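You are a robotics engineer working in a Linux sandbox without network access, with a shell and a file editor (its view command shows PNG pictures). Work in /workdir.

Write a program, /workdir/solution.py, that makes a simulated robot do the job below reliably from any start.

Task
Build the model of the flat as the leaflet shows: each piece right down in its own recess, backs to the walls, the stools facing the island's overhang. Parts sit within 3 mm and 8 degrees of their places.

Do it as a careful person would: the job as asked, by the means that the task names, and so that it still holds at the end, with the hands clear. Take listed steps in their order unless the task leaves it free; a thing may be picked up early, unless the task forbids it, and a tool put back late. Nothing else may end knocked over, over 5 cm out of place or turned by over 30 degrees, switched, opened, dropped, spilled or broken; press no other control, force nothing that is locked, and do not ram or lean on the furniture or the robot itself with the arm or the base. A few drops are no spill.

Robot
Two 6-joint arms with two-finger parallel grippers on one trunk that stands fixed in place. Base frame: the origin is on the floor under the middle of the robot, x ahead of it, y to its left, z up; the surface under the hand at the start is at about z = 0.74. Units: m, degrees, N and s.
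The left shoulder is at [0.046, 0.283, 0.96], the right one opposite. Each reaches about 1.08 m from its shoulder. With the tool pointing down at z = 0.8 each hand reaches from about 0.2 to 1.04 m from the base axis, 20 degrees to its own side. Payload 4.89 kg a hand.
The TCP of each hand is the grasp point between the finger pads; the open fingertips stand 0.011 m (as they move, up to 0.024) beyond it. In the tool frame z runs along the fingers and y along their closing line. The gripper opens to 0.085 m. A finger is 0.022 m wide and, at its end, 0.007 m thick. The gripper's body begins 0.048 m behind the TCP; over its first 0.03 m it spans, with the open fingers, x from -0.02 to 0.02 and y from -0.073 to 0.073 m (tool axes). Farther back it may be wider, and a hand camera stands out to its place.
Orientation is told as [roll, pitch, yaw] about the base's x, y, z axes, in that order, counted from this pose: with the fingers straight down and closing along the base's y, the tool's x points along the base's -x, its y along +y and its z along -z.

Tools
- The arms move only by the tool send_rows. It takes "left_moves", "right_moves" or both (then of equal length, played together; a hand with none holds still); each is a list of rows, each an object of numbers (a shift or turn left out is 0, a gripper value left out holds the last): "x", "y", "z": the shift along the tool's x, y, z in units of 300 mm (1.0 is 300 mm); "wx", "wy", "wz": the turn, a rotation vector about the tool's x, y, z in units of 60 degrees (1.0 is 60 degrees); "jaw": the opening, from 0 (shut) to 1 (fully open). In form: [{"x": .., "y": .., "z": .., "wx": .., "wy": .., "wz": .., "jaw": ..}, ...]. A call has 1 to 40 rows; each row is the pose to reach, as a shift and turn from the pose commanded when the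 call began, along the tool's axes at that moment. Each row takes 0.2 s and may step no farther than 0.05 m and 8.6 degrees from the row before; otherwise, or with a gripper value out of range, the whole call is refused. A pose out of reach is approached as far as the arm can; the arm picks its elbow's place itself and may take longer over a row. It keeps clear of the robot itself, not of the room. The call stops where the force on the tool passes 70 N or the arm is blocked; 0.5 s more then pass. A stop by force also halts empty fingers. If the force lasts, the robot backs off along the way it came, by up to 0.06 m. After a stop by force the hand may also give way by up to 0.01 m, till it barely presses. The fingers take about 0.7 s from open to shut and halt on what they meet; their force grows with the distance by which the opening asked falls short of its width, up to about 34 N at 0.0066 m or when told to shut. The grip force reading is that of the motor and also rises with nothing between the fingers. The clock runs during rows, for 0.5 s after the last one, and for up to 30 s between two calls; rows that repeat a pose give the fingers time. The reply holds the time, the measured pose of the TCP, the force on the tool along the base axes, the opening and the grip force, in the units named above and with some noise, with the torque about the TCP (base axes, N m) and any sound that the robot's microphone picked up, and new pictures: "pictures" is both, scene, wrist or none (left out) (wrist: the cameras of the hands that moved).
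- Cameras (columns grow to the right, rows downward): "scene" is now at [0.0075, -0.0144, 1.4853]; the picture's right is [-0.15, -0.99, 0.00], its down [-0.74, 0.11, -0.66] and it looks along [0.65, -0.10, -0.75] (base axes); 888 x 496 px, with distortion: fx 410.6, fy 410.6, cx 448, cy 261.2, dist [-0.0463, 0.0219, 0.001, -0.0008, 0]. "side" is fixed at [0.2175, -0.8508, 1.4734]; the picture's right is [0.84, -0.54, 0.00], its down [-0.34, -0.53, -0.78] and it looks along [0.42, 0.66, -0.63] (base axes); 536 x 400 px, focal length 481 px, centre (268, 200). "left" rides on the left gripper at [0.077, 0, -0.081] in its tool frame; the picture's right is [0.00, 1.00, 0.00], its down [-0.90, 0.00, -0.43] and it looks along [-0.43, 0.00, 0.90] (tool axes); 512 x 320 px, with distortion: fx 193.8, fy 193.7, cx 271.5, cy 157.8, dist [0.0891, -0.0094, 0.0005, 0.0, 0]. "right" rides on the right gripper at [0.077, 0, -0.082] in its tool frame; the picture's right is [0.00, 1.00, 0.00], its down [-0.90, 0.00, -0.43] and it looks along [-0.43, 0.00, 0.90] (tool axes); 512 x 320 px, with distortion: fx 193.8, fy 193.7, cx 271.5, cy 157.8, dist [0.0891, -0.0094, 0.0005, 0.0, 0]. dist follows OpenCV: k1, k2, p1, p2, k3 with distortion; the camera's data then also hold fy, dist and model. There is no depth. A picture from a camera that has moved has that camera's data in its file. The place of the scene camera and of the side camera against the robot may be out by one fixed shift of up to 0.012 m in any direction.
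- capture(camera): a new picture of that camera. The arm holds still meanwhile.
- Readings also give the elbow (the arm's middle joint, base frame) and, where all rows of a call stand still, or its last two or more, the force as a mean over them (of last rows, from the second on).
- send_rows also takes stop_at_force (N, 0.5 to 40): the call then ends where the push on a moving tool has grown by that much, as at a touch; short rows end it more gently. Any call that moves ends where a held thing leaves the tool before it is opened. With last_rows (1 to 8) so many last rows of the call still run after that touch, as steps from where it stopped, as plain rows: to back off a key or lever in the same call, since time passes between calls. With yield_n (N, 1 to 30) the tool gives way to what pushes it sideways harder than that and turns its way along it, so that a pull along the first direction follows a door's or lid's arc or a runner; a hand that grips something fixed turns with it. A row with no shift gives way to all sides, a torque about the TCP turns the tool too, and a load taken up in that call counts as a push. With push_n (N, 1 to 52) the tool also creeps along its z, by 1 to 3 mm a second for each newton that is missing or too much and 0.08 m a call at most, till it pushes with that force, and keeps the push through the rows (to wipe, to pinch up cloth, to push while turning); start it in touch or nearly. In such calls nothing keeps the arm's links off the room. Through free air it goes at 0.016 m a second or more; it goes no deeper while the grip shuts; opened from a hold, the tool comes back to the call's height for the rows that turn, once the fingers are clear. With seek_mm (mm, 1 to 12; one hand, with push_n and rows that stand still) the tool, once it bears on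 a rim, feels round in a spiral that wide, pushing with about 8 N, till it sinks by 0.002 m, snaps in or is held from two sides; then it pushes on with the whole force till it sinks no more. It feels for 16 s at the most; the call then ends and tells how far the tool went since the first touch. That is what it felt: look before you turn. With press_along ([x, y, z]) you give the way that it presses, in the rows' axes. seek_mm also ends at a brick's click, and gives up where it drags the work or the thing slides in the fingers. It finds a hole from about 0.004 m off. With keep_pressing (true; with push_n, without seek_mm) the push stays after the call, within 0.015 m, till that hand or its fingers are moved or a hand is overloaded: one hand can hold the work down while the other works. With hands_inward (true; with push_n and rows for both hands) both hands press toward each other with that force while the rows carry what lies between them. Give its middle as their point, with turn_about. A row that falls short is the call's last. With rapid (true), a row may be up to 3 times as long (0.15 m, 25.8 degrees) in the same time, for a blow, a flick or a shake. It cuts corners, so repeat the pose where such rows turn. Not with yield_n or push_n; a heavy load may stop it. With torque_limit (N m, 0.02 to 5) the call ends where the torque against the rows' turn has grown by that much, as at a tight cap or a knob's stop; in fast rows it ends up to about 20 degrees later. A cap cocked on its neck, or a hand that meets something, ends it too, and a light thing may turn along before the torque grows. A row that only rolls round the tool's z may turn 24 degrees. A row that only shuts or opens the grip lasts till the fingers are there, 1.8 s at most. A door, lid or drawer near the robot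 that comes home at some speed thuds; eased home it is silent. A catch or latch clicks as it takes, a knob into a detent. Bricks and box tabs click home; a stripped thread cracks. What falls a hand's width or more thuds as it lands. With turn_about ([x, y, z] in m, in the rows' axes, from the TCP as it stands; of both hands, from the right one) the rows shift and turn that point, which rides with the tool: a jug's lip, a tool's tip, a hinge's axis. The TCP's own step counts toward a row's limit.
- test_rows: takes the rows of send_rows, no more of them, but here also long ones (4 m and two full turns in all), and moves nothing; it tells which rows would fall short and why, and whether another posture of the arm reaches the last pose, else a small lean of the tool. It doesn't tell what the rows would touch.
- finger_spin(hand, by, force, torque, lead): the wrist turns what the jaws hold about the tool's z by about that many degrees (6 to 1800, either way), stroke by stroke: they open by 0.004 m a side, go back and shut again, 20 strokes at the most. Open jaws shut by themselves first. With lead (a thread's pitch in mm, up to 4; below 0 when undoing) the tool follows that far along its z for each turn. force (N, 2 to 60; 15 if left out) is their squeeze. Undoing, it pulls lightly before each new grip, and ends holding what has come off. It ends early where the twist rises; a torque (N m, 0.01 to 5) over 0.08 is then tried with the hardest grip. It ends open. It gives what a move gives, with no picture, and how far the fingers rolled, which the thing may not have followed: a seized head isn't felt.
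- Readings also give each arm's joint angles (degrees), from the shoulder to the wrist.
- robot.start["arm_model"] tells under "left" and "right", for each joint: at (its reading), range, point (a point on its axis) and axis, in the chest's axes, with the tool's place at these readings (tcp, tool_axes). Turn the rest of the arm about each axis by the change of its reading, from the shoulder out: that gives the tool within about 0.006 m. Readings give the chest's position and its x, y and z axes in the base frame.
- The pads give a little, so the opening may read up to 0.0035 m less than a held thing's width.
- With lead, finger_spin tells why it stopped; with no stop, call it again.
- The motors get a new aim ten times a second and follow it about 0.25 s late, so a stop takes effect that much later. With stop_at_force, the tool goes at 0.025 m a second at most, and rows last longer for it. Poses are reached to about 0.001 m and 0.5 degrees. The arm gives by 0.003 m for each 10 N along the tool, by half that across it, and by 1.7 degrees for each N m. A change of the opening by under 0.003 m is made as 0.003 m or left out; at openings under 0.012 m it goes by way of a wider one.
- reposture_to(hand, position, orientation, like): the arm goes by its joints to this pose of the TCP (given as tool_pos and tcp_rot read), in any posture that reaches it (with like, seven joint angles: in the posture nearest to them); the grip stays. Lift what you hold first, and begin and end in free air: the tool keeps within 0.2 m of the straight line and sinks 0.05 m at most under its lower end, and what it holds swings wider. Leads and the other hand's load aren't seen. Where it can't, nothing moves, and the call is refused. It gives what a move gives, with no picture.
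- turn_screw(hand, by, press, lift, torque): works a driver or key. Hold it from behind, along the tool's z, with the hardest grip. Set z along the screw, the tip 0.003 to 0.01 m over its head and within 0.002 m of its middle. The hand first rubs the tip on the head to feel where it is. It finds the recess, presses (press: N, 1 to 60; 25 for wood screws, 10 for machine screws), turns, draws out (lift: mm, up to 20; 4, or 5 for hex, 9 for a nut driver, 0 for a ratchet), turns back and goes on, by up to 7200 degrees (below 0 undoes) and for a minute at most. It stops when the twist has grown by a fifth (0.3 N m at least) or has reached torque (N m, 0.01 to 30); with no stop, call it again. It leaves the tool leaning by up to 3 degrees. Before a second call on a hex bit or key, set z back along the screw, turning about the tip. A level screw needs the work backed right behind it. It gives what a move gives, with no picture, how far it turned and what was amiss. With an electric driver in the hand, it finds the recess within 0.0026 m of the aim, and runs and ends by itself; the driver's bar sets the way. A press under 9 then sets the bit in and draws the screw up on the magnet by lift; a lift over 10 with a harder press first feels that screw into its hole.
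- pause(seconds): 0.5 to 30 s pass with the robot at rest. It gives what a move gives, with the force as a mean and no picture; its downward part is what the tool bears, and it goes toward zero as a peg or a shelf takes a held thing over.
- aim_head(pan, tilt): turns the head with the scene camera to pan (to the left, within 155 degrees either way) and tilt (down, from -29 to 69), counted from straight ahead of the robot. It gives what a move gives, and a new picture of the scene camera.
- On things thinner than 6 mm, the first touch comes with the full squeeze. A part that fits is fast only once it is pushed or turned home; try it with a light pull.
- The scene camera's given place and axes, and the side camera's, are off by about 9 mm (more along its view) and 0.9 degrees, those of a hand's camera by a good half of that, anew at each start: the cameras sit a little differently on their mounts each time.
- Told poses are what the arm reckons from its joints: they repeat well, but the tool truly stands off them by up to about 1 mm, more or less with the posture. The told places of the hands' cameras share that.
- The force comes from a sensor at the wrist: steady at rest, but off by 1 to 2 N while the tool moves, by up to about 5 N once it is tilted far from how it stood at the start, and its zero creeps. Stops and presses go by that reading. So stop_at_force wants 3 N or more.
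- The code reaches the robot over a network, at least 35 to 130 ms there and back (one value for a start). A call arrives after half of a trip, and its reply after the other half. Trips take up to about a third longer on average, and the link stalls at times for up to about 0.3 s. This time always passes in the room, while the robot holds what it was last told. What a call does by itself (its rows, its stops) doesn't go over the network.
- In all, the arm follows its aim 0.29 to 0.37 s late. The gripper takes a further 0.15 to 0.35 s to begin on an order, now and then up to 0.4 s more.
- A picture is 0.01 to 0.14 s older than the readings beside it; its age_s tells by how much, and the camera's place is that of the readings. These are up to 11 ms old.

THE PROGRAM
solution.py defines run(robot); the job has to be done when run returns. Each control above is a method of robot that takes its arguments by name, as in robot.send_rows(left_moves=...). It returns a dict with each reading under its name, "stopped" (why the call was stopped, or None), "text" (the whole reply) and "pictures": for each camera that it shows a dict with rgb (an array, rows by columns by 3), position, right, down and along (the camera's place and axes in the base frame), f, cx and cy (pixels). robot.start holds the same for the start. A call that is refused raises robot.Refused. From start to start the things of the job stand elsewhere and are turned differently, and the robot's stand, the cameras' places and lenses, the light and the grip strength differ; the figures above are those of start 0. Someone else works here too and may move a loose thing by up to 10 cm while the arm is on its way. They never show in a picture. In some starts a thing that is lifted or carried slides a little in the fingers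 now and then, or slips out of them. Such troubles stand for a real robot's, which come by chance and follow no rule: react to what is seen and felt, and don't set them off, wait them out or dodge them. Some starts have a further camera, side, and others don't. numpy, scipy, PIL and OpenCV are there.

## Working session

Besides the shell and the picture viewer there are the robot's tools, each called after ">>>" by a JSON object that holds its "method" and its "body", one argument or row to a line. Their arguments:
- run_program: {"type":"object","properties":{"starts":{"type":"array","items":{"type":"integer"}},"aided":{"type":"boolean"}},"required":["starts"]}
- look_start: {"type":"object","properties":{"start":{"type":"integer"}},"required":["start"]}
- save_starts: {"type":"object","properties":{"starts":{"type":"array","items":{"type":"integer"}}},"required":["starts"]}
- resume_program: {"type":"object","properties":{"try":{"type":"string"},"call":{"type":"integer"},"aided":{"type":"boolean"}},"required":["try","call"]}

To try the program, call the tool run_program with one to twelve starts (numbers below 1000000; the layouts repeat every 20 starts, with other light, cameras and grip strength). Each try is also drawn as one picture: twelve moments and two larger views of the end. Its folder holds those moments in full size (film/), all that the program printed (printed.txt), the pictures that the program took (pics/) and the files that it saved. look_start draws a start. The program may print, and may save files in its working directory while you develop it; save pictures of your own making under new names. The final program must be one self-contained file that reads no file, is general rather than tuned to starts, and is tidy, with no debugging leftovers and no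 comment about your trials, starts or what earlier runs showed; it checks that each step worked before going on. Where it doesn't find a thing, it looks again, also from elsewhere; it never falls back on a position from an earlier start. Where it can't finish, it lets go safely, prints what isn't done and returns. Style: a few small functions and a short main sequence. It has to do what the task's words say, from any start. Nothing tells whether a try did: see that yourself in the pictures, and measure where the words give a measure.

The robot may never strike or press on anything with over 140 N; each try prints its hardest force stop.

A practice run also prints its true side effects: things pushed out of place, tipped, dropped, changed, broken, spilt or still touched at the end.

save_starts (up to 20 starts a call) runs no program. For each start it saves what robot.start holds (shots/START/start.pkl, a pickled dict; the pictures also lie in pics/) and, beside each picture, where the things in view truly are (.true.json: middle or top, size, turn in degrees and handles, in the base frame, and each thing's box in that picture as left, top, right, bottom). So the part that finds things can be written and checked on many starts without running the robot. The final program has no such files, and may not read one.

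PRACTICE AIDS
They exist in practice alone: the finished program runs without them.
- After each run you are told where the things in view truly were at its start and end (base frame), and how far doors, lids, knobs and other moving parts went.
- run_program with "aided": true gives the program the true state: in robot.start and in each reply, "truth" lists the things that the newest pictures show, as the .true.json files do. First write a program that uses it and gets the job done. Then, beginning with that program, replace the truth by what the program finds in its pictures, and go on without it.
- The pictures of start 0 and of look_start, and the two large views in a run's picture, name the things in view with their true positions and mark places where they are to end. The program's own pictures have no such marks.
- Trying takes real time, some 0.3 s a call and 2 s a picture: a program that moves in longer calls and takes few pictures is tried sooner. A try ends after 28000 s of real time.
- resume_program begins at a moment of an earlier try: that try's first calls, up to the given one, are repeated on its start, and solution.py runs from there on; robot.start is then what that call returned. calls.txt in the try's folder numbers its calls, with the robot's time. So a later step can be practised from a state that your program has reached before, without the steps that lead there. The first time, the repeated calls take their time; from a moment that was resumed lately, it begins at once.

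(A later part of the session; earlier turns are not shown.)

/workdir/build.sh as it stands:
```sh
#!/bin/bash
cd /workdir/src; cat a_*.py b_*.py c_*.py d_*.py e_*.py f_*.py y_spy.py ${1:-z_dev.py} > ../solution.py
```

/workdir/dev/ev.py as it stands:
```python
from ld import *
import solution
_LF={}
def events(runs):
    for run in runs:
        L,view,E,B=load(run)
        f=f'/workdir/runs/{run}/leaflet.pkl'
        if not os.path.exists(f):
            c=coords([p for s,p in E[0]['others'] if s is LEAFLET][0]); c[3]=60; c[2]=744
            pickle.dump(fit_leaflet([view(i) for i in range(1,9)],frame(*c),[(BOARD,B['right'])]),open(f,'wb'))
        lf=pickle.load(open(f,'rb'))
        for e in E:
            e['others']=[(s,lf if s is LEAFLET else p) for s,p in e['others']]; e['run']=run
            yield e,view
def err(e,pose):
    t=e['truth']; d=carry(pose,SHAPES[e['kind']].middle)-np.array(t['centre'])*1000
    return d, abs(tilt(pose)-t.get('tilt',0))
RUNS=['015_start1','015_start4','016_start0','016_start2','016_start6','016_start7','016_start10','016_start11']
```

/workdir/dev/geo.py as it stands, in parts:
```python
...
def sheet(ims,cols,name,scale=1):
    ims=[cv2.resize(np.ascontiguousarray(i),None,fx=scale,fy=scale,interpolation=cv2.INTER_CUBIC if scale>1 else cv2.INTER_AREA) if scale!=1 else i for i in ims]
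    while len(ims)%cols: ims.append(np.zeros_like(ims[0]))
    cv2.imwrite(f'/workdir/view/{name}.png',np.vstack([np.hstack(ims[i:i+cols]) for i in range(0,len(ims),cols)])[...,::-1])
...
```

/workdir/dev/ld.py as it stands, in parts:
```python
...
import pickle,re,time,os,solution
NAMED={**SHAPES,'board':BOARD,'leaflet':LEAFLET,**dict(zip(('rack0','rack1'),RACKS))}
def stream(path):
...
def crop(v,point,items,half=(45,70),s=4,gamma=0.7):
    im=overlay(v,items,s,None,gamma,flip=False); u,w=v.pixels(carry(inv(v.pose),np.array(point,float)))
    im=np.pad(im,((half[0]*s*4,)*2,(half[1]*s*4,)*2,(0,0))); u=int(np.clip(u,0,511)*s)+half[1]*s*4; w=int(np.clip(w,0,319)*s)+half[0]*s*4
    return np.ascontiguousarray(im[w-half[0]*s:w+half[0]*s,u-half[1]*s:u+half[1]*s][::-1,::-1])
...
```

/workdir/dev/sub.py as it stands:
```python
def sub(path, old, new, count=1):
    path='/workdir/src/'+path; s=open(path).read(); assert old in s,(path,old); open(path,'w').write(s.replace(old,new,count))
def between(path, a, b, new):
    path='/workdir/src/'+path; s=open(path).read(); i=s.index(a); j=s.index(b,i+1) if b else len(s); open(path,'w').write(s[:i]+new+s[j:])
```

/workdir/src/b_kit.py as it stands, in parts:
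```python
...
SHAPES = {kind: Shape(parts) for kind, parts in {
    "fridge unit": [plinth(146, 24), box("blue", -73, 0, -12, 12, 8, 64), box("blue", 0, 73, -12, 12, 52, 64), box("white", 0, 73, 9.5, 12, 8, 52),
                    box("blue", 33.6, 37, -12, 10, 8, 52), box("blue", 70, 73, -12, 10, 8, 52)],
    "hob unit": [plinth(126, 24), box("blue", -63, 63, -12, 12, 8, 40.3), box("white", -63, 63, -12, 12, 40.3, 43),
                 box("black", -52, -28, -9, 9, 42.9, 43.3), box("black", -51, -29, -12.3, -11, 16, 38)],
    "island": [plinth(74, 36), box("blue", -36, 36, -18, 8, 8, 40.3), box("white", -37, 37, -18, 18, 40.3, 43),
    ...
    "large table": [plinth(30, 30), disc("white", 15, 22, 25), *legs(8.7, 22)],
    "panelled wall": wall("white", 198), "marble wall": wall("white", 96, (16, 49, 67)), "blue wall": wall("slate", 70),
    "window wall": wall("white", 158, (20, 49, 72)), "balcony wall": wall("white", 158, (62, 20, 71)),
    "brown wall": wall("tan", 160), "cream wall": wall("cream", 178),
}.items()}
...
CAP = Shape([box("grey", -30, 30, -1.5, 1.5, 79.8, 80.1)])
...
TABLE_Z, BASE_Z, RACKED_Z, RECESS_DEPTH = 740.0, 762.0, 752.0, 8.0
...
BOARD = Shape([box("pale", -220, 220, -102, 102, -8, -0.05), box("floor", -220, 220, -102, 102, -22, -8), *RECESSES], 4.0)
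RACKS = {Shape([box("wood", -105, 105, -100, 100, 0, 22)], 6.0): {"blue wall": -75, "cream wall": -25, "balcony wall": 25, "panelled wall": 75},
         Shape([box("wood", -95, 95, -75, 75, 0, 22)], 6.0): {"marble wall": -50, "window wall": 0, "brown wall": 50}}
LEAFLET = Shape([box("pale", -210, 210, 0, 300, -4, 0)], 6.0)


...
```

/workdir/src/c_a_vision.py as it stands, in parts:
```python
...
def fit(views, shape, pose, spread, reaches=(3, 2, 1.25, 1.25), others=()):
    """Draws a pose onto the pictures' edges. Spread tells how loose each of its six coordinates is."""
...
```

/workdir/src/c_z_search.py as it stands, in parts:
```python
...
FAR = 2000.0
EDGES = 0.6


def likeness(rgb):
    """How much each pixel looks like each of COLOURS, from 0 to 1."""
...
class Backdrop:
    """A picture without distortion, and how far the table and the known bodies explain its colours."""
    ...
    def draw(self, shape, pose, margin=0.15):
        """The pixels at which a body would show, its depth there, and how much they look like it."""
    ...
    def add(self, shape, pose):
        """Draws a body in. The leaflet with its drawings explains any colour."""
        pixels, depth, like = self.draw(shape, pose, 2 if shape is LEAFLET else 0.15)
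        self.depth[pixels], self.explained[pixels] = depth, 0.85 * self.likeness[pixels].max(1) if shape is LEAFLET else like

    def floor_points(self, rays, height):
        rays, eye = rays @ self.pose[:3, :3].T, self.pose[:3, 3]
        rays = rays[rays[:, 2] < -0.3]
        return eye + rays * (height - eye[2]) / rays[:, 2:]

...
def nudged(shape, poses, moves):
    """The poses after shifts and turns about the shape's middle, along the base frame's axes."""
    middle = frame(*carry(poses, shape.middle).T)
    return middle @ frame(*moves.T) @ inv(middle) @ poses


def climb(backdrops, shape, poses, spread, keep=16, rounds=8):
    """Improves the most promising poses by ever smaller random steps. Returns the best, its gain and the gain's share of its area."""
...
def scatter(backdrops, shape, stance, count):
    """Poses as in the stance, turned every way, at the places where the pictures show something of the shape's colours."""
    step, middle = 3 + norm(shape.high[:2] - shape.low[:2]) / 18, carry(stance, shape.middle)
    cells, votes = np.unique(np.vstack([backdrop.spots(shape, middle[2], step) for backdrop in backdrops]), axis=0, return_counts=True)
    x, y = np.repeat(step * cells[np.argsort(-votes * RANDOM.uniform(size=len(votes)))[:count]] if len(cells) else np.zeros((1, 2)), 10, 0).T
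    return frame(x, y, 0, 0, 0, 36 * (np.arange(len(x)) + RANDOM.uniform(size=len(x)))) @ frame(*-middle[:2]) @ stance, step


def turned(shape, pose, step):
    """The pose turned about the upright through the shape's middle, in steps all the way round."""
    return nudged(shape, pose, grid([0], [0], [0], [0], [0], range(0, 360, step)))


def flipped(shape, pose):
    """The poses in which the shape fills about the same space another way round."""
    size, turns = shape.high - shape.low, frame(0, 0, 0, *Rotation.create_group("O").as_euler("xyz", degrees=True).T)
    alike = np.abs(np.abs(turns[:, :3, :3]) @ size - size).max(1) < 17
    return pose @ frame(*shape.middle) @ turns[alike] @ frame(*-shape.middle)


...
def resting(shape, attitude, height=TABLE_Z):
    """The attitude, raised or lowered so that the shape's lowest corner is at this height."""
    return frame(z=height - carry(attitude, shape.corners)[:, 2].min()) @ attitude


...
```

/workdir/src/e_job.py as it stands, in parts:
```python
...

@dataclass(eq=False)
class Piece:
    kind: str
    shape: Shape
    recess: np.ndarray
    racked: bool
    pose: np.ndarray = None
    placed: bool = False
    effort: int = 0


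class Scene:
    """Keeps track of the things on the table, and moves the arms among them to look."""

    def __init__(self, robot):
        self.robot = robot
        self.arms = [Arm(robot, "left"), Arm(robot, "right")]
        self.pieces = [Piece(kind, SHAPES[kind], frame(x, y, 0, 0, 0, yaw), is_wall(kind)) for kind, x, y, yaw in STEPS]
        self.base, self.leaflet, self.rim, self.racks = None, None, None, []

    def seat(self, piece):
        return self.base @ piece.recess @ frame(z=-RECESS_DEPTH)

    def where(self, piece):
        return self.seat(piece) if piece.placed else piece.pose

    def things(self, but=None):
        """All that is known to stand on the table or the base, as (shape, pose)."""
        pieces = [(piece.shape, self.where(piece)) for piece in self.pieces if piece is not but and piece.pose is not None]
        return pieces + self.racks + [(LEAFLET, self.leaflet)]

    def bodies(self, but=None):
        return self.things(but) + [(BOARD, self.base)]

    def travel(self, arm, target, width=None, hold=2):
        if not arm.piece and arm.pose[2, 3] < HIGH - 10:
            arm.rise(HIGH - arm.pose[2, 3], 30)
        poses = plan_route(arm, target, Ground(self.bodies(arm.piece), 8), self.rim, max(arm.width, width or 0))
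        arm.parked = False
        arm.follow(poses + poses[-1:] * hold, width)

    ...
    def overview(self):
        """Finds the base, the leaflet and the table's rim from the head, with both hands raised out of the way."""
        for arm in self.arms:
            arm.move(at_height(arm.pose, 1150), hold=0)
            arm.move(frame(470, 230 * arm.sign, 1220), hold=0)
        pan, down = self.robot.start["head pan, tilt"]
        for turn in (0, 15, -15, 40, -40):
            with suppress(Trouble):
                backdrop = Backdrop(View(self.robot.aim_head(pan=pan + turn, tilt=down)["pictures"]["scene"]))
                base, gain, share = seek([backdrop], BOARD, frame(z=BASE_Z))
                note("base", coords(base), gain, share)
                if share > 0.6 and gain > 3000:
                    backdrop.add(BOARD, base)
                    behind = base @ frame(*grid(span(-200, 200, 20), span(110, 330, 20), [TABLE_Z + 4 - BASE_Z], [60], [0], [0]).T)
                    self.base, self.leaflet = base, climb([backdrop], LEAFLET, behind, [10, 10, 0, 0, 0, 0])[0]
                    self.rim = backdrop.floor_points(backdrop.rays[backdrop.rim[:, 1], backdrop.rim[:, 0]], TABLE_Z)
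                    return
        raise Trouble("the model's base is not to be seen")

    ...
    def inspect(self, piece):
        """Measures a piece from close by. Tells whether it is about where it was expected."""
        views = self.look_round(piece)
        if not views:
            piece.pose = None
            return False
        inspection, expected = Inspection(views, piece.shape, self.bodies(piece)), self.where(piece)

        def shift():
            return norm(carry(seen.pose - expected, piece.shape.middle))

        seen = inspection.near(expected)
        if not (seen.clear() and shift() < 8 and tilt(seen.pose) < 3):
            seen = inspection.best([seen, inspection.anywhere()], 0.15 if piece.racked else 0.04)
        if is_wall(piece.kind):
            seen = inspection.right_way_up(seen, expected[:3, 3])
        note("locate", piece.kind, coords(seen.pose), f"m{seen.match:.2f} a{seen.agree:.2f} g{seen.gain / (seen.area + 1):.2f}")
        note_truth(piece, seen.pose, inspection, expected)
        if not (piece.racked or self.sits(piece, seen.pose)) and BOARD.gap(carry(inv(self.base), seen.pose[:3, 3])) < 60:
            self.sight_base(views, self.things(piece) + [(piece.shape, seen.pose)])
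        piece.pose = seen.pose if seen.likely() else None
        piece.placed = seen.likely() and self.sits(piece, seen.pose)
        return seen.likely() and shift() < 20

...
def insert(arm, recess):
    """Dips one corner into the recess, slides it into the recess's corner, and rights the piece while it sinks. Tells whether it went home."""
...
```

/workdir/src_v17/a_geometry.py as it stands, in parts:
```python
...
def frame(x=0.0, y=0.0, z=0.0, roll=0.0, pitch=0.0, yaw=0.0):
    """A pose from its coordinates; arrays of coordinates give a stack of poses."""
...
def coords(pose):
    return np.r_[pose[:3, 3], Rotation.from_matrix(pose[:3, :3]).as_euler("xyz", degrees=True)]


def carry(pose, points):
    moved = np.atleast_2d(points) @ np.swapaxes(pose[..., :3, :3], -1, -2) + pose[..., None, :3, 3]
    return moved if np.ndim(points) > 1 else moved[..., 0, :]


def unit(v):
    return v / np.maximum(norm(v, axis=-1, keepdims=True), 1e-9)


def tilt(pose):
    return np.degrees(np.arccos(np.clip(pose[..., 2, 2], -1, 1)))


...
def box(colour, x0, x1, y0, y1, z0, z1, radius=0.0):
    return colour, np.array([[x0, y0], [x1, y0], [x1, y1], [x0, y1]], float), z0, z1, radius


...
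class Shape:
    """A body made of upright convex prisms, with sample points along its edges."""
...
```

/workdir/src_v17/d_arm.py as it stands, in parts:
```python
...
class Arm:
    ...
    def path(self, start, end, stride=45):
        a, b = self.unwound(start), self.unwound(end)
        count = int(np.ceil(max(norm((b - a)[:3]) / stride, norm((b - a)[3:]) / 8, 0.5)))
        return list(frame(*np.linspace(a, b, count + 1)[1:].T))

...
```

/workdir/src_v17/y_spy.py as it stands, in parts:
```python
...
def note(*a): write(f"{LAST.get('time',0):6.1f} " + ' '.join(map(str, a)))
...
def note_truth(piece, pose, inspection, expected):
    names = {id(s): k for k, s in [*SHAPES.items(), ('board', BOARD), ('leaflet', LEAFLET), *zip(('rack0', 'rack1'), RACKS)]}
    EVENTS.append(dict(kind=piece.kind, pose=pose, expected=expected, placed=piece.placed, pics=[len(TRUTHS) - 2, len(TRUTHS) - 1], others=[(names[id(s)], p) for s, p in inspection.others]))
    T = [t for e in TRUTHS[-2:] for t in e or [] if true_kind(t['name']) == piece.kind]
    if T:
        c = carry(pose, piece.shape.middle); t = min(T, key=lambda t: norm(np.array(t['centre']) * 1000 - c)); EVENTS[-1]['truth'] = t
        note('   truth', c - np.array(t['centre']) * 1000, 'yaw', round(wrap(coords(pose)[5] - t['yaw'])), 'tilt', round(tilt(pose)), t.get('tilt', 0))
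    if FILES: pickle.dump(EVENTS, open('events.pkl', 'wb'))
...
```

View /workdir/view/a.png

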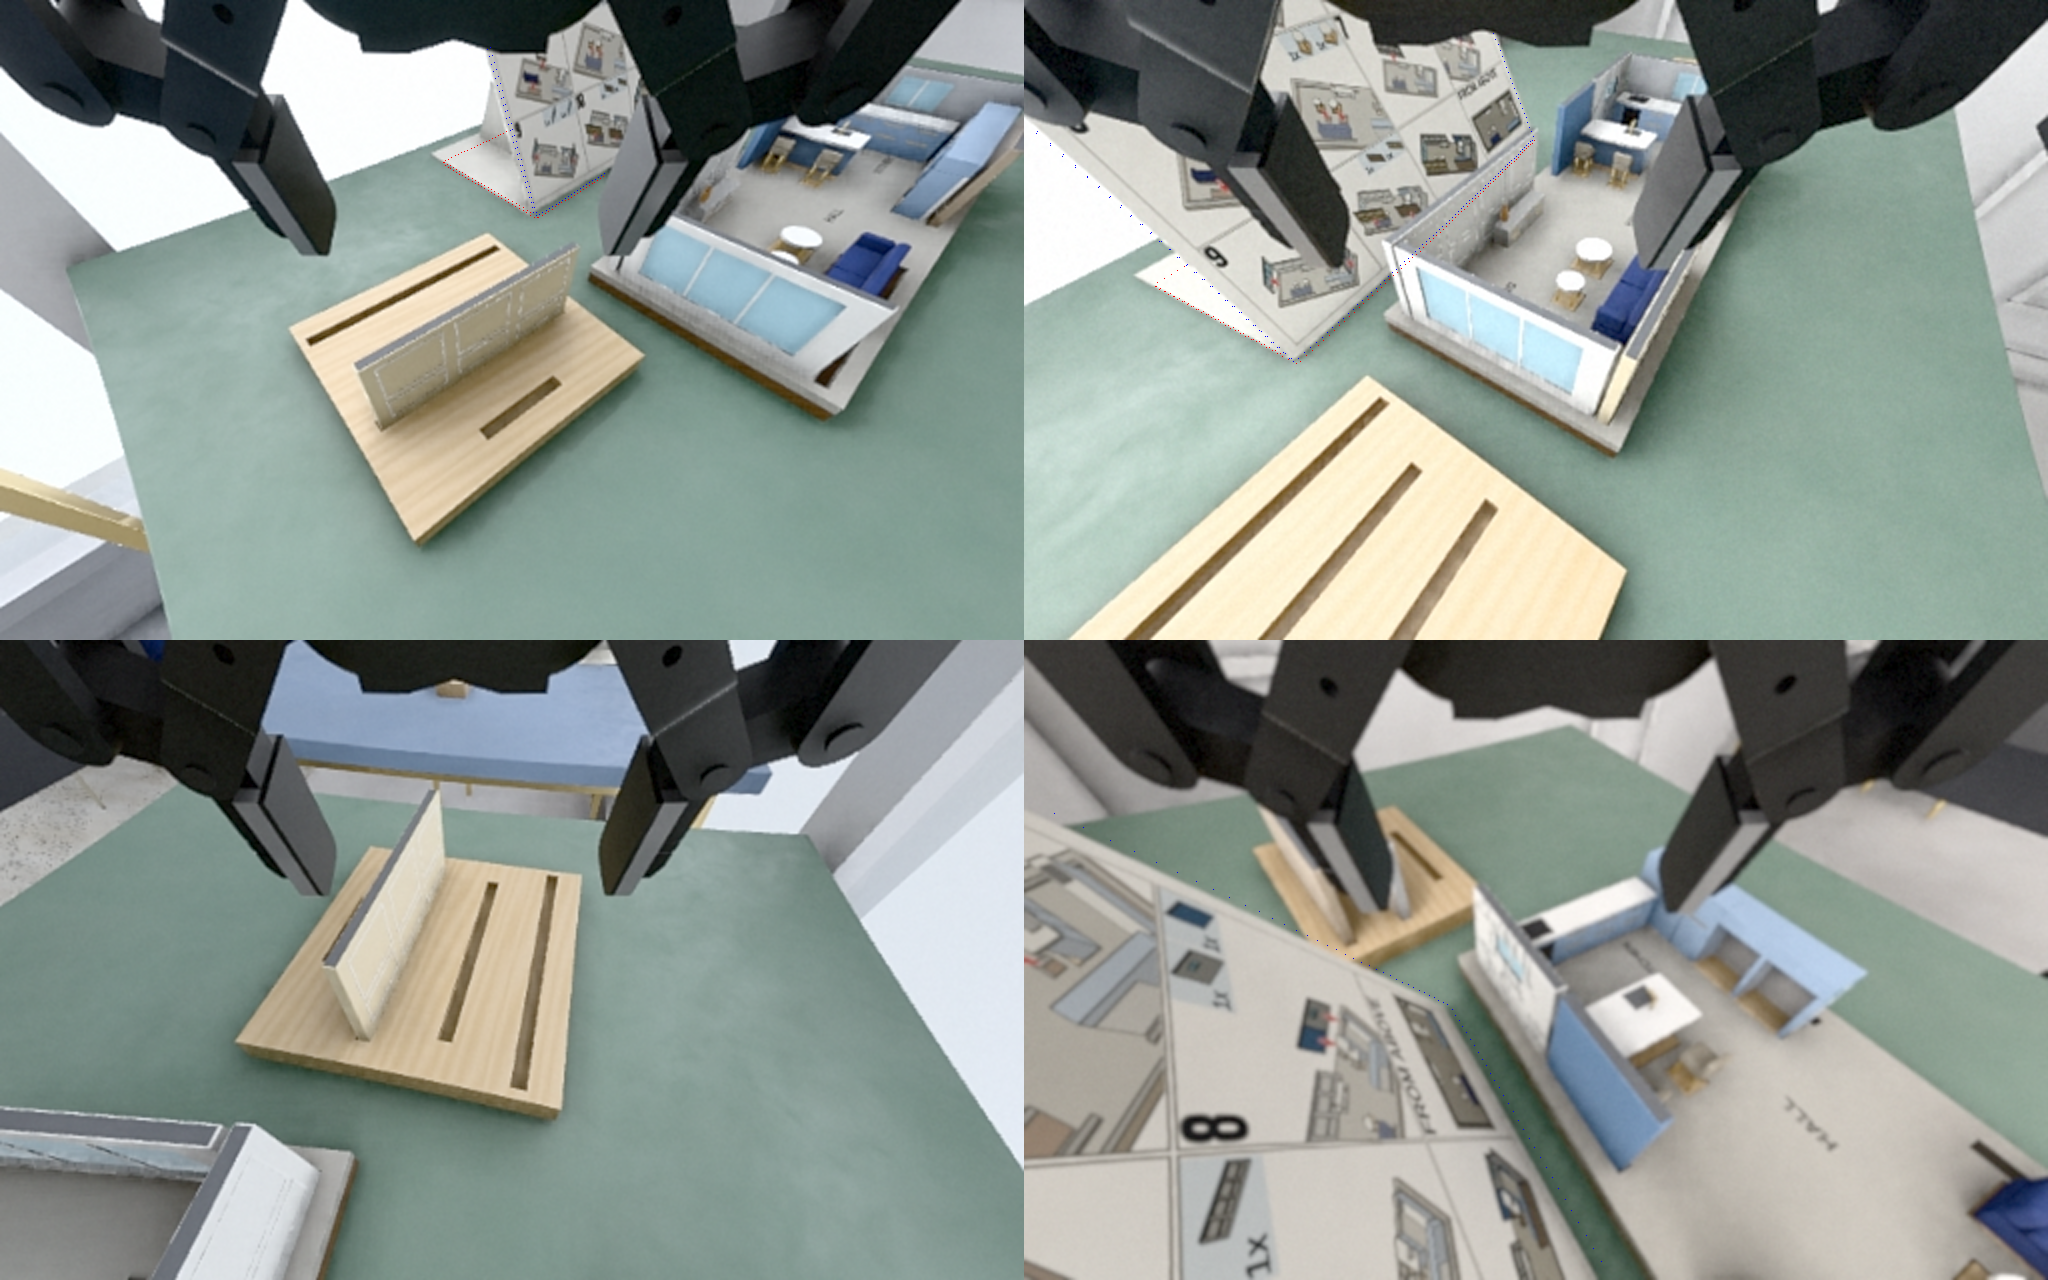

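```bash
cd /workdir; python - <<'E'
import sys; sys.path.insert(0,'dev')
from sub import *
sub('b_kit.py','''LEAFLET = Shape([box("pale", -210, 210, 0, 300, -4, 0)], 6.0)
''','''LEAFLET, STAND = (Shape([box("pale", -210, 210, 0, depth, -4, 0)], 6.0) for depth in (300, 192))
LEAFLET_SLOPE = 60.0
''')
sub('e_job.py','self.racks + [(LEAFLET, self.leaflet)]','self.racks + [(LEAFLET, self.leaflet), (STAND, self.leaflet @ frame(roll=-LEAFLET_SLOPE))]')
sub('e_job.py','[TABLE_Z + 4 - BASE_Z], [60], [0]','[TABLE_Z + 4 - BASE_Z], [LEAFLET_SLOPE], [0]')
between('c_z_search.py','''        pixels, depth, like = self.draw(shape, pose, 2 if''','    def floor_points','''        paper = shape in (LEAFLET, STAND)
        pixels, depth, like = self.draw(shape, pose, 2 if paper else 0.15)
        self.depth[pixels], self.explained[pixels] = depth, 0.85 * self.likeness[pixels].max(1) if paper else like

''')
sub('y_spy.py',"('leaflet', LEAFLET),","('leaflet', LEAFLET), ('stand', STAND),")
between('c_z_search.py','@dataclass\nclass Sighting',None,'''@dataclass
class Sighting:
    pose: np.ndarray
    gain: float
    match: float
    agree: float
    area: float
    prior: float

    def likely(self):
        return self.match > 0.45 and self.agree > 0.3

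    def clear(self):
        return self.match > 0.68 and self.agree > 0.6


def best(sightings, bonus=0.0):
    """The sighting that colours and edges bear out best; the first has the bonus."""
    area = max(s.area for s in sightings) + 20
    merits = [s.gain / area + 0.6 * s.agree + s.prior + bonus * (s is sightings[0]) for s in sightings]
    note("      best", *(f"{m:.2f}({s.match:.2f},{s.agree:.2f})" for m, s in zip(merits, sightings)))
    return sightings[int(np.argmax(merits))]


class Inspection:
    """Close pictures of one piece among the other bodies. Trust tells how much a sighting at the expected pose is preferred."""

    def __init__(self, views, shape, others, expected=np.eye(4), trust=0.0):
        self.views, self.shape, self.others, self.expected, self.trust = views, shape, others, expected, trust
        self.backdrops = [Backdrop(view, others) for view in views]

    def shift(self, pose):
        return norm(carry(pose - self.expected, self.shape.middle))

    def judge(self, pose, spread, reaches=(2, 1.25, 1.25), prior=0.0):
        """Fits the pose to the edges, and tells how well colours and edges bear it out."""
        pose, agree = fit(self.views, self.shape, pose, spread, reaches, self.others)
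        drawn = [(backdrop, *backdrop.draw(self.shape, pose)) for backdrop in self.backdrops]
        like, before = np.hstack([np.array([like, backdrop.explained[pixels]])[:, backdrop.depth[pixels] > 0] for backdrop, pixels, _, like in drawn])
        prior += self.trust * (np.abs(carry(pose - self.expected, self.shape.corners)) < [6, 6, 2]).all()
        return Sighting(pose, (like - before).sum(), like.sum() / (len(like) + 20), agree, len(like), prior)

    def levelled(self, pose):
        """The poses close to this one in which the piece lies flat on what is under it, the nearest first."""
        axis, heights = pose[:3, np.abs(pose[2, :3]).argmax()], [TABLE_Z]
        turn = Rotation.from_rotvec(unit(np.cross(axis, [0, 0, axis[2]])) * np.arccos(min(1, abs(axis[2]))))
        pose = nudged(self.shape, pose, np.r_[0, 0, 0, turn.as_euler("xyz", degrees=True)])
        for shape, at in self.others:
            if (shape is BOARD or shape in RACKS) and (np.abs(carry(inv(at) @ pose, self.shape.middle)) < shape.high)[:2].all():
                heights = [BASE_Z, BASE_Z - RECESS_DEPTH if shape is BOARD else RACKED_Z][:1 + (tilt(pose) < 1)]
        return sorted((resting(self.shape, pose, height) for height in heights), key=lambda option: abs(option[2, 3] - pose[2, 3]))

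    def level(self, pose, reaches=(2, 1.25, 1.25)):
        up = np.abs(pose[2, :3])
        return self.judge(pose, np.r_[0.1 + 2 * (1 - up), 0.02 + 3 * up], reaches, 0.09)

    def flat(self, pose):
        return self.level(climb(self.backdrops, self.shape, pose[None], [4, 4, 0, 0, 0, 6], 2)[0])

    def free(self, pose):
        """Fits all six coordinates. A piece that comes out nearly level and just off a surface is set onto it."""
        seen = self.judge(climb(self.backdrops, self.shape, pose[None], [3, 3, 3, 6, 6, 6], 3, 12)[0], [2, 2, 2, 3, 3, 3])
        level = self.levelled(seen.pose)[0]
        shift = carry(seen.pose - level, self.shape.corners)
        return self.flat(level) if np.ptp(shift, axis=0).max() < 3.5 and abs(shift[:, 2].mean()) < 6 else seen

    def leaning(self, pose):
        """For a wall, sightings of it tipped about its foot."""
        rolls = (-19, -12, -6, 6, 12, 19) if self.shape.high[1] < 5 else ()
        return [self.judge(pose @ frame(z=9, roll=roll) @ frame(z=-9), [2, 1.5, 1, 3, 1, 1.5], (4, 2.5, 1.5, 1.25)) for roll in rolls]

    def near(self):
        """The best sighting close to the expected pose, or to that pose turned round."""
        guesses = np.vstack([turned(self.shape, level, 90 if self.shape.high[0] < 20 else 180) for level in self.levelled(self.expected)])
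        flat = best([self.level(guesses[0], (3, 2, 1.25, 1.25)), *map(self.flat, guesses)], 0.02)
        return best([flat, self.free(flat.pose), self.free(self.expected), *self.leaning(self.expected)])

    def anywhere(self):
        """Searches the whole pictures for the piece in any attitude."""
        found = []
        for roll, pitch in [(roll, 0) for roll in range(0, 360, 45)] + [(0, 90), (0, -90)]:
            poses = np.vstack([scatter(self.backdrops, self.shape, resting(self.shape, frame(roll=roll, pitch=pitch), z), 250)[0] for z in (TABLE_Z, BASE_Z)])
            pose = climb(self.backdrops, self.shape, poses, [6, 6, 4, 8, 8, 10], 8)[0]
            found += [*map(self.flat, self.levelled(pose)), self.free(pose)]
        first = best(found)
        return best([first, *map(self.free, flipped(self.shape, first.pose)), *self.leaning(first.pose)])

    def right_way_up(self, seen):
        """Tells a wall's cap from its foot: by the colour on top where it stands free, else by the windows or by where the foot was last."""
        options = [self.judge(pose, [0.01] * 6, (1.25,)) for pose in (seen.pose, seen.pose @ frame(z=80, roll=180))]
        upright, inverted = sorted(options, key=lambda option: tilt(option.pose))
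        if tilt(upright.pose) < 5 and upright.pose[2, 3] < TABLE_Z + 6:
            grey = np.concatenate([backdrop.draw(CAP, upright.pose)[2] for backdrop in self.backdrops] + [[1]])
            note("   grey", round(np.median(grey), 2))
            return upright if np.median(grey) > 0.45 else inverted
        return best(sorted(options, key=lambda option: norm((option.pose - self.expected)[:3, 3])), 0.25 if tilt(upright.pose) < 40 else 0.04)

    def find(self):
        """The best sighting of the piece: near the expected pose or, unless it clearly stands there, anywhere."""
        seen = self.near()
        if not (seen.clear() and self.shift(seen.pose) < 8 and tilt(seen.pose) < 3):
            seen = best([seen, self.anywhere()], 0.04)
        return self.right_way_up(seen) if self.shape.high[1] < 5 else seen
''')
between('e_job.py','''        inspection, expected = Inspection(views''','''        note("locate"''','''        inspection = Inspection(views, piece.shape, self.bodies(piece), self.where(piece), 0.12 if piece.racked or piece.placed else 0.0)
        seen = inspection.find()
''')
sub('e_job.py','note_truth(piece, seen.pose, inspection, expected)','note_truth(piece, seen.pose, inspection, inspection.expected)')
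sub('e_job.py','return seen.likely() and shift() < 20','return seen.likely() and inspection.shift(seen.pose) < 20')
sub('c_z_search.py','\nEDGES = 0.6','')
E
grep -n "best\b" src/*.py | grep -v "best(" | cut -c1-150
sed -i "s/'leaflet':LEAFLET,/'leaflet':LEAFLET,'stand':STAND,/" dev/ld.py
sed -i "s/e\['others'\]=\[(s,lf if s is LEAFLET else p) for s,p in e\['others'\]\];/e['others']=[(STAND,lf@frame(roll=-60))]+[(s,lf if s is LEAFLET else p) for s,p in e['others'] if s is not STAND];/" dev/ev.py
./build.sh; cat > dev/w5.py <<'E'
from ev import *
import sys
runs=sys.argv[2:] or RUNS+['018_start19','018_start16','018_start24']
for n,(e,view) in enumerate(events(runs)):
    if n%2!=int(sys.argv[1]) or 'truth' not in e: continue
    t=e['truth']; sh=SHAPES[e['kind']]; ex=norm(carry(e['expected'],sh.middle)-np.array(t['centre'])*1000)
    hard=ex>3 or t.get('tilt',0)>1 or norm(err(e,e['pose'])[0])>3
    if ex>110 or e['run']=='016_start6' and 340<e['pics'][1]<365 or not (hard or e['kind'] in('cream wall','panelled wall','stool') or n%10<2): continue
    I=Inspection([view(i) for i in e['pics']],sh,e['others'],e['expected'],0.12*(e['placed'] or abs(e['expected'][2,3]-752)<0.5)); t0=time.time()
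    s=I.find()
    d,dt=err(e,s.pose)
    f=lambda x:f'{err(e,x.pose)[0].round()} t{tilt(x.pose):.0f} g{x.gain/(x.area+1):.2f} m{x.match:.2f} a{x.agree:.2f} p{x.prior:.2f}|' if x else ''
    print('BAD' if norm(d)>4 or dt>3.5 or abs(d[2])>2 else 'ok',e['run'][4:],e['pics'][1],e['kind'],'placed'*e['placed'],t.get('tilt',0),'ex',round(ex),f(s),round(time.time()-t0,1),flush=True)
E
export OMP_NUM_THREADS=1; (dev/go 0 < dev/w5.py > /tmp/o0 2>&1 &  dev/go 1 < dev/w5.py > /tmp/o1 2>&1; wait); cat /tmp/o0 /tmp/o1 | grep -c ok; grep -hv ^ok /tmp/o0 /tmp/o1
```

```text
src/c_a_vision.py:102:    """Of these moves between the finger pads, the one after which the points' pixels score best; small moves are preferred."""
src/c_z_search.py:92:    """Improves the most promising poses by ever smaller random steps. Returns the best, its gain and the gain's share of its are
src/c_z_search.py:100:        best = gain.reshape(-1, 24).argmax(1) + np.arange(0, len(trials), 24)
src/c_z_search.py:101:        poses, merit = trials[best], gain[best]
src/c_z_search.py:196:    """The sighting that colours and edges bear out best; the first has the bonus."""
src/c_z_search.py:199:    note("      best", *(f"{m:.2f}({s.match:.2f},{s.agree:.2f})" for m, s in zip(merits, sightings)))
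src/c_z_search.py:251:        """The best sighting close to the expected pose, or to that pose turned round."""
src/c_z_search.py:277:        """The best sighting of the piece: near the expected pose or, unless it clearly stands there, anywhere."""
src/e_job.py:392:    """Grips on a shape, the best first. In each situation, a pose of the shape with the ground round it, the hand points downward an
src/e_job.py:404:        best, wide = np.flatnonzero(area > 25), hand_cloud(opening)
src/e_job.py:408:                best = best[ground.gap(pose @ hands[best], some) > 1]
src/e_job.py:409:            best = best[np.argsort(-merit[best])[:1500]]
src/e_job.py:410:        best = best[in_parts(lambda part: shape.gap(carry(part, points)).min(1), hands[best], 100) > 1]
src/e_job.py:411:        found += [Grip(merit[i], hands[i], width, opening) for i in best]
323
BAD start1 189 blue wall  73 ex 66 [ 2. -0.  0.] t105 g0.98 m0.98 a0.97 p0.00| 3.0
BAD start10 176 panelled wall placed 178 ex 5 [ 2. -1.  4.] t0 g0.39 m0.90 a0.53 p0.00| 2.8
BAD start19 155 cream wall  0 ex 61 [ 21. -14.  13.] t110 g0.14 m0.88 a0.51 p0.00| 3.2
BAD start16 141 panelled wall placed 5 ex 2 [ 4. -1.  0.] t0 g0.36 m0.96 a0.82 p0.00| 1.0
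BAD start16 181 balcony wall placed 21 ex 29 [-15.   0.  -6.] t21 g0.43 m0.81 a0.89 p0.00| 3.2
BAD start16 189 panelled wall placed 9 ex 4 [ 7. -0. -0.] t0 g0.34 m0.95 a0.72 p0.00| 3.8
BAD start1 191 blue wall  73 ex 1 [ 2. -0. -0.] t104 g0.99 m0.99 a0.98 p0.00| 3.1
BAD start0 315 balcony wall placed 92 ex 49 [-1. -1.  2.] t91 g0.73 m0.89 a0.82 p0.00| 3.9
BAD start6 437 cream wall  8 ex 27 [-0. -1. -6.] t12 g0.71 m0.84 a0.61 p0.00| 2.7
BAD start10 69 stool placed 78 ex 12 [0. 0. 1.] t90 g0.22 m0.64 a0.68 p0.09| 1.6
BAD start10 214 window wall  90 ex 59 [-3.  0.  2.] t90 g0.78 m0.91 a0.75 p0.00| 2.9
BAD start11 142 panelled wall  0 ex 20 [ 1. -2. -8.] t0 g0.70 m0.89 a0.78 p0.00| 3.7
BAD start11 230 cream wall placed 3 ex 9 [ 0. -2. -8.] t0 g0.66 m0.86 a0.90 p0.12| 0.9
```

```bash
cd /workdir; sed -i 's/\bbest(/likeliest(/g' src/c_z_search.py; grep -n "best(" src/*.py; ./build.sh; cat > dev/w6.py <<'E'
from ev import *
solution.note=lambda *a: print(*a) 
ims=[]
for arg in sys.argv[1:]:
    run,p=arg.split(':'); p=int(p)
    for e,view in events([run]):
        if e['pics'][1]!=p: continue
        sh=SHAPES[e['kind']]; I=Inspection([view(i) for i in e['pics']],sh,e['others'],e['expected'],0.12*(e['placed'] or abs(e['expected'][2,3]-752)<0.5)); print(run,coords(e['expected']),e.get('truth'))
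        a=I.near(); n=solution.note; solution.note=lambda *a:None; b=I.anywhere(); solution.note=n; likeliest([a,b]); print(a.area,b.area,coords(a.pose),coords(b.pose))
        for v in I.views:
            it=[(sh,a.pose,e['others'],(255,0,0)),(sh,b.pose,e['others'],(0,0,255))]
            ims.append(crop(v,carry(a.pose,sh.middle),it,(60,100) if sh.high[0]>30 else (30,50),4 if sh.high[0]>30 else 8))
geo.sheet(ims,2,'a')
E
dev/go 016_start11:230 018_start16:181 016_start6:437 < dev/w6.py
```

```text
016_start11 [ 537.7 -171.   753.4    0.     0.    89.2] {'name': 'cream model wall', 'centre': [0.538, -0.169, 0.802], 'size': [0.178, 0.008, 0.08], 'yaw': -91.0, 'tilt': 3, 'foot_top_z': [0.762, 0.842]}
      best 1.35(0.86,0.90) 1.15(0.87,0.73) 1.13(0.88,0.68) 1.33(0.92,0.93) 1.33(0.92,0.93)
      best 1.31(0.86,0.90) 1.21(0.92,0.89) 1.31(0.92,0.94) 0.49(0.73,0.24) 0.90(0.87,0.55) 0.98(0.85,0.74) 0.98(0.88,0.65) 0.99(0.89,0.75) 0.60(0.79,0.47)
      best 1.33(0.86,0.90) 1.33(0.92,0.93)
8792 9984 [ 538.5 -170.6  754.     0.     0.    88.6] [ 539.6 -170.4  761.9    0.     0.    88.6]
018_start16 [563.1 113.8 753.6   0.   -0.   -3.2] {'name': 'model balcony wall', 'centre': [0.576, 0.116, 0.819], 'size': [0.158, 0.008, 0.08], 'yaw': -180.0, 'tilt': 21, 'foot_top_z': [0.754, 0.885]}
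      best 0.57(0.51,0.41) 0.45(0.57,0.37) 0.49(0.55,0.46) 0.53(0.66,0.33) 0.55(0.65,0.39)
      best 0.54(0.51,0.41) 0.74(0.72,0.64) 0.60(0.73,0.53) 0.22(0.45,0.40) 0.28(0.49,0.39) 0.29(0.50,0.37) 0.32(0.53,0.39) 0.27(0.53,0.37) 0.29(0.57,0.44)
      best 0.72(0.72,0.64) 1.12(0.94,0.93)
8841 9245 [577.7 117.4 771.3  -3.5 -14.3   3.9] [ 591.5  115.4  782.     1.5   21.  -180. ]
016_start6 [569.9  48.7 787.   -0.    0.3  93. ] {'name': 'cream model wall', 'centre': [0.58, 0.047, 0.802], 'size': [0.178, 0.008, 0.08], 'yaw': -88.0, 'tilt': 8, 'foot_top_z': [0.762, 0.842]}
      best 0.93(0.76,0.36) 0.94(0.77,0.41) 0.95(0.77,0.41)
      best 0.73(0.77,0.41) 0.83(0.85,0.51) 0.86(0.87,0.55) 0.17(0.48,0.30) 0.33(0.54,0.42) 0.34(0.57,0.38) 0.32(0.62,0.25) 0.47(0.68,0.35) 0.58(0.74,0.40)
      best 0.99(0.87,0.55) 1.25(0.90,0.81)
7908 7688 [560.6  46.2 770.4  20.1   0.1  91.8] [ 584.9   46.6  838.4 -171.3   -0.2   92. ]
```

View /workdir/view/a.png

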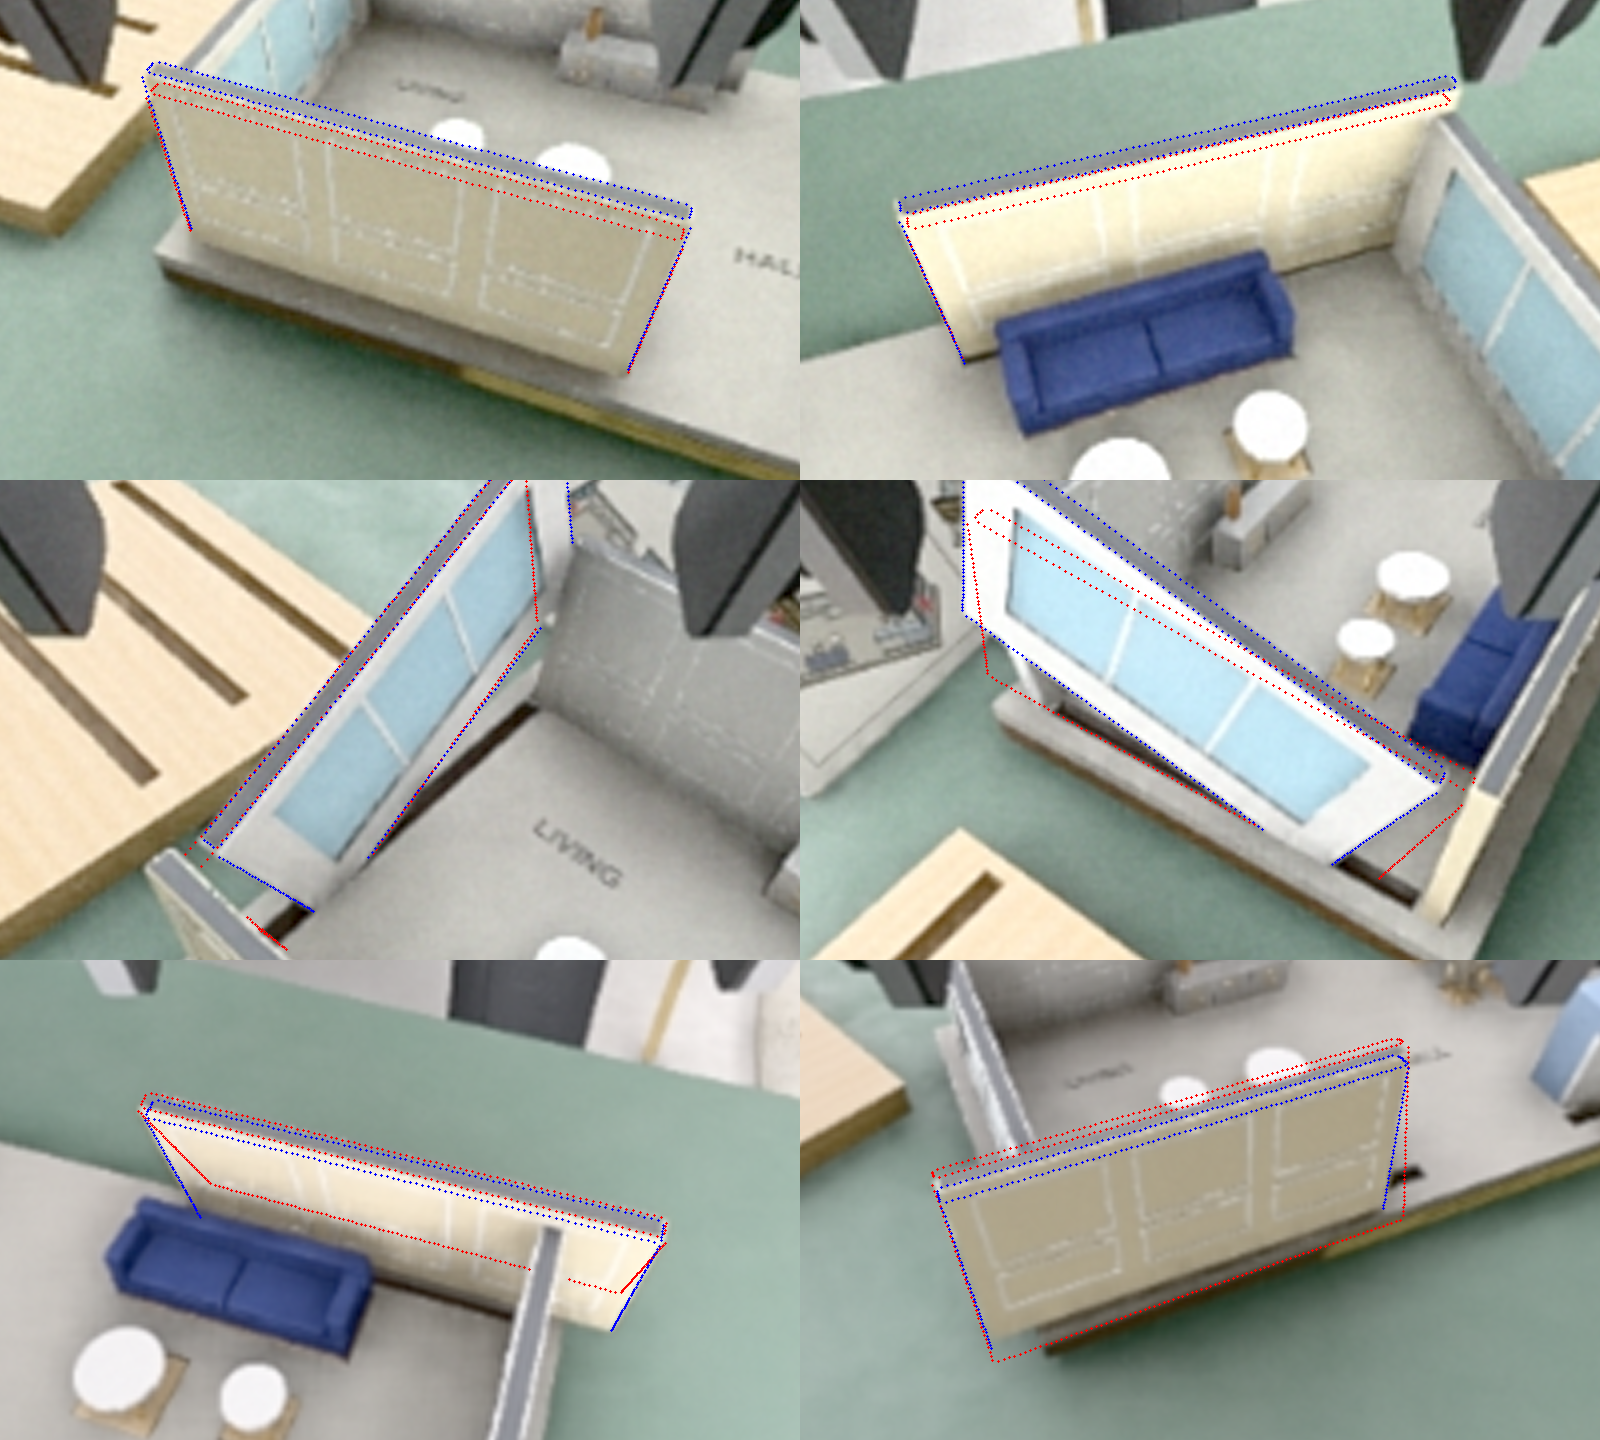

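```bash
cd /workdir; python - <<'E'
import sys; sys.path.insert(0,'dev')
from sub import *
sub('c_z_search.py','''        self.backdrops = [Backdrop(view, others) for view in views]

    def shift(self, pose):
        return norm(carry(pose - self.expected, self.shape.middle))
''','''        self.backdrops, self.wall = [Backdrop(view, others) for view in views], shape.high[1] < 5

    def shift(self, pose):
        return norm(carry(pose - self.expected, self.shape.middle))

    def capped(self, pose):
        """From -0.5 to 0.5, how grey the pictures are where the cap of an upright wall would be."""
        like = np.concatenate([backdrop.draw(CAP, pose)[2] for backdrop in self.backdrops])
        return (like - 0.5).sum() / (len(like) + 5) if self.wall and tilt(pose) < 40 else 0.0
''')
sub('c_z_search.py','''        prior += self.trust * (np.abs(carry(pose - self.expected, self.shape.corners)) < [6, 6, 2]).all()
''','''        prior += 0.3 * self.capped(pose) + self.trust * (np.abs(carry(pose - self.expected, self.shape.corners)) < [6, 6, 2]).all()
''')
sub('c_z_search.py','if self.shape.high[1] < 5 else ()','if self.wall else ()')
sub('c_z_search.py','if self.shape.high[1] < 5 else seen','if self.wall else seen')
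between('c_z_search.py','''            grey = np.concatenate([backdrop.draw(CAP, upright''','''        return likeliest(sorted(options''','''            note("   grey", round(self.capped(upright.pose), 2))
            return upright if self.capped(upright.pose) > -0.08 else inverted
''')
E
./build.sh; sed -i 's/    s=I.find()/    s=I.find(); cp=I.capped(s.pose) if I.wall else 0\n    if I.wall and tilt(s.pose)<40 and cp<0.1 or I.wall and t.get("tilt",0)>150: print("CAP",e["run"],e["pics"][1],e["kind"],t.get("tilt",0),round(tilt(s.pose)),round(cp,2),round(I.capped(s.pose@frame(z=80,roll=180)),2))/' dev/w5.py
export OMP_NUM_THREADS=1; (dev/go 0 < dev/w5.py > /tmp/o0 2>&1 &  dev/go 1 < dev/w5.py > /tmp/o1 2>&1; wait); cat /tmp/o0 /tmp/o1 | grep -c ok; grep -hv ^ok /tmp/o0 /tmp/o1
```

```text
324
BAD start1 189 blue wall  73 ex 66 [ 2. -0.  0.] t105 g0.98 m0.98 a0.97 p0.00| 2.9
CAP 015_start1 193 blue wall 180 180 0.0 -0.49
CAP 016_start6 433 cream wall 0 0 -0.07 0.0
CAP 016_start10 137 panelled wall 180 180 0.0 -0.24
CAP 016_start10 148 panelled wall 180 180 0.0 -0.3
CAP 016_start10 154 panelled wall 180 180 0.0 -0.3
CAP 016_start10 176 panelled wall 178 0 -0.21 0.0
BAD start10 176 panelled wall placed 178 ex 5 [ 2. -1.  4.] t0 g0.39 m0.90 a0.53 p-0.06| 4.5
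BAD start19 155 cream wall  0 ex 61 [ 21. -14.  13.] t110 g0.14 m0.88 a0.51 p0.00| 4.7
BAD start19 164 cream wall  0 ex 12 [ 5. -1.  2.] t6 g0.25 m0.84 a0.83 p0.04| 4.7
BAD start16 141 panelled wall placed 5 ex 2 [ 4. -1.  0.] t0 g0.36 m0.96 a0.82 p0.13| 1.1
BAD start16 181 balcony wall placed 21 ex 29 [-11.   0.  -4.] t21 g0.46 m0.83 a0.85 p0.13| 3.3
BAD start16 189 panelled wall placed 9 ex 4 [ 7. -0. -0.] t0 g0.34 m0.95 a0.72 p0.13| 4.0
BAD start1 191 blue wall  73 ex 1 [ 2. -0. -0.] t104 g0.99 m0.99 a0.98 p0.00| 2.8
CAP 015_start1 195 blue wall 180 180 0.0 -0.49
BAD start0 315 balcony wall placed 92 ex 49 [-1. -1.  2.] t91 g0.73 m0.89 a0.82 p0.00| 3.4
BAD start6 437 cream wall  8 ex 27 [-6. -0.  3.] t17 g0.72 m0.90 a0.68 p0.12| 3.7
BAD start10 69 stool placed 78 ex 12 [0. 0. 1.] t90 g0.21 m0.64 a0.65 p0.09| 2.7
CAP 016_start10 140 panelled wall 180 180 0.0 -0.24
CAP 016_start10 151 panelled wall 180 180 0.0 -0.31
CAP 016_start11 222 cream wall 19 24 -0.3 0.0
BAD start11 222 cream wall  19 ex 23 [ 3. -1. -0.] t24 g0.38 m0.88 a0.81 p-0.09| 3.7
CAP 018_start19 153 cream wall 0 0 0.01 0.0
```

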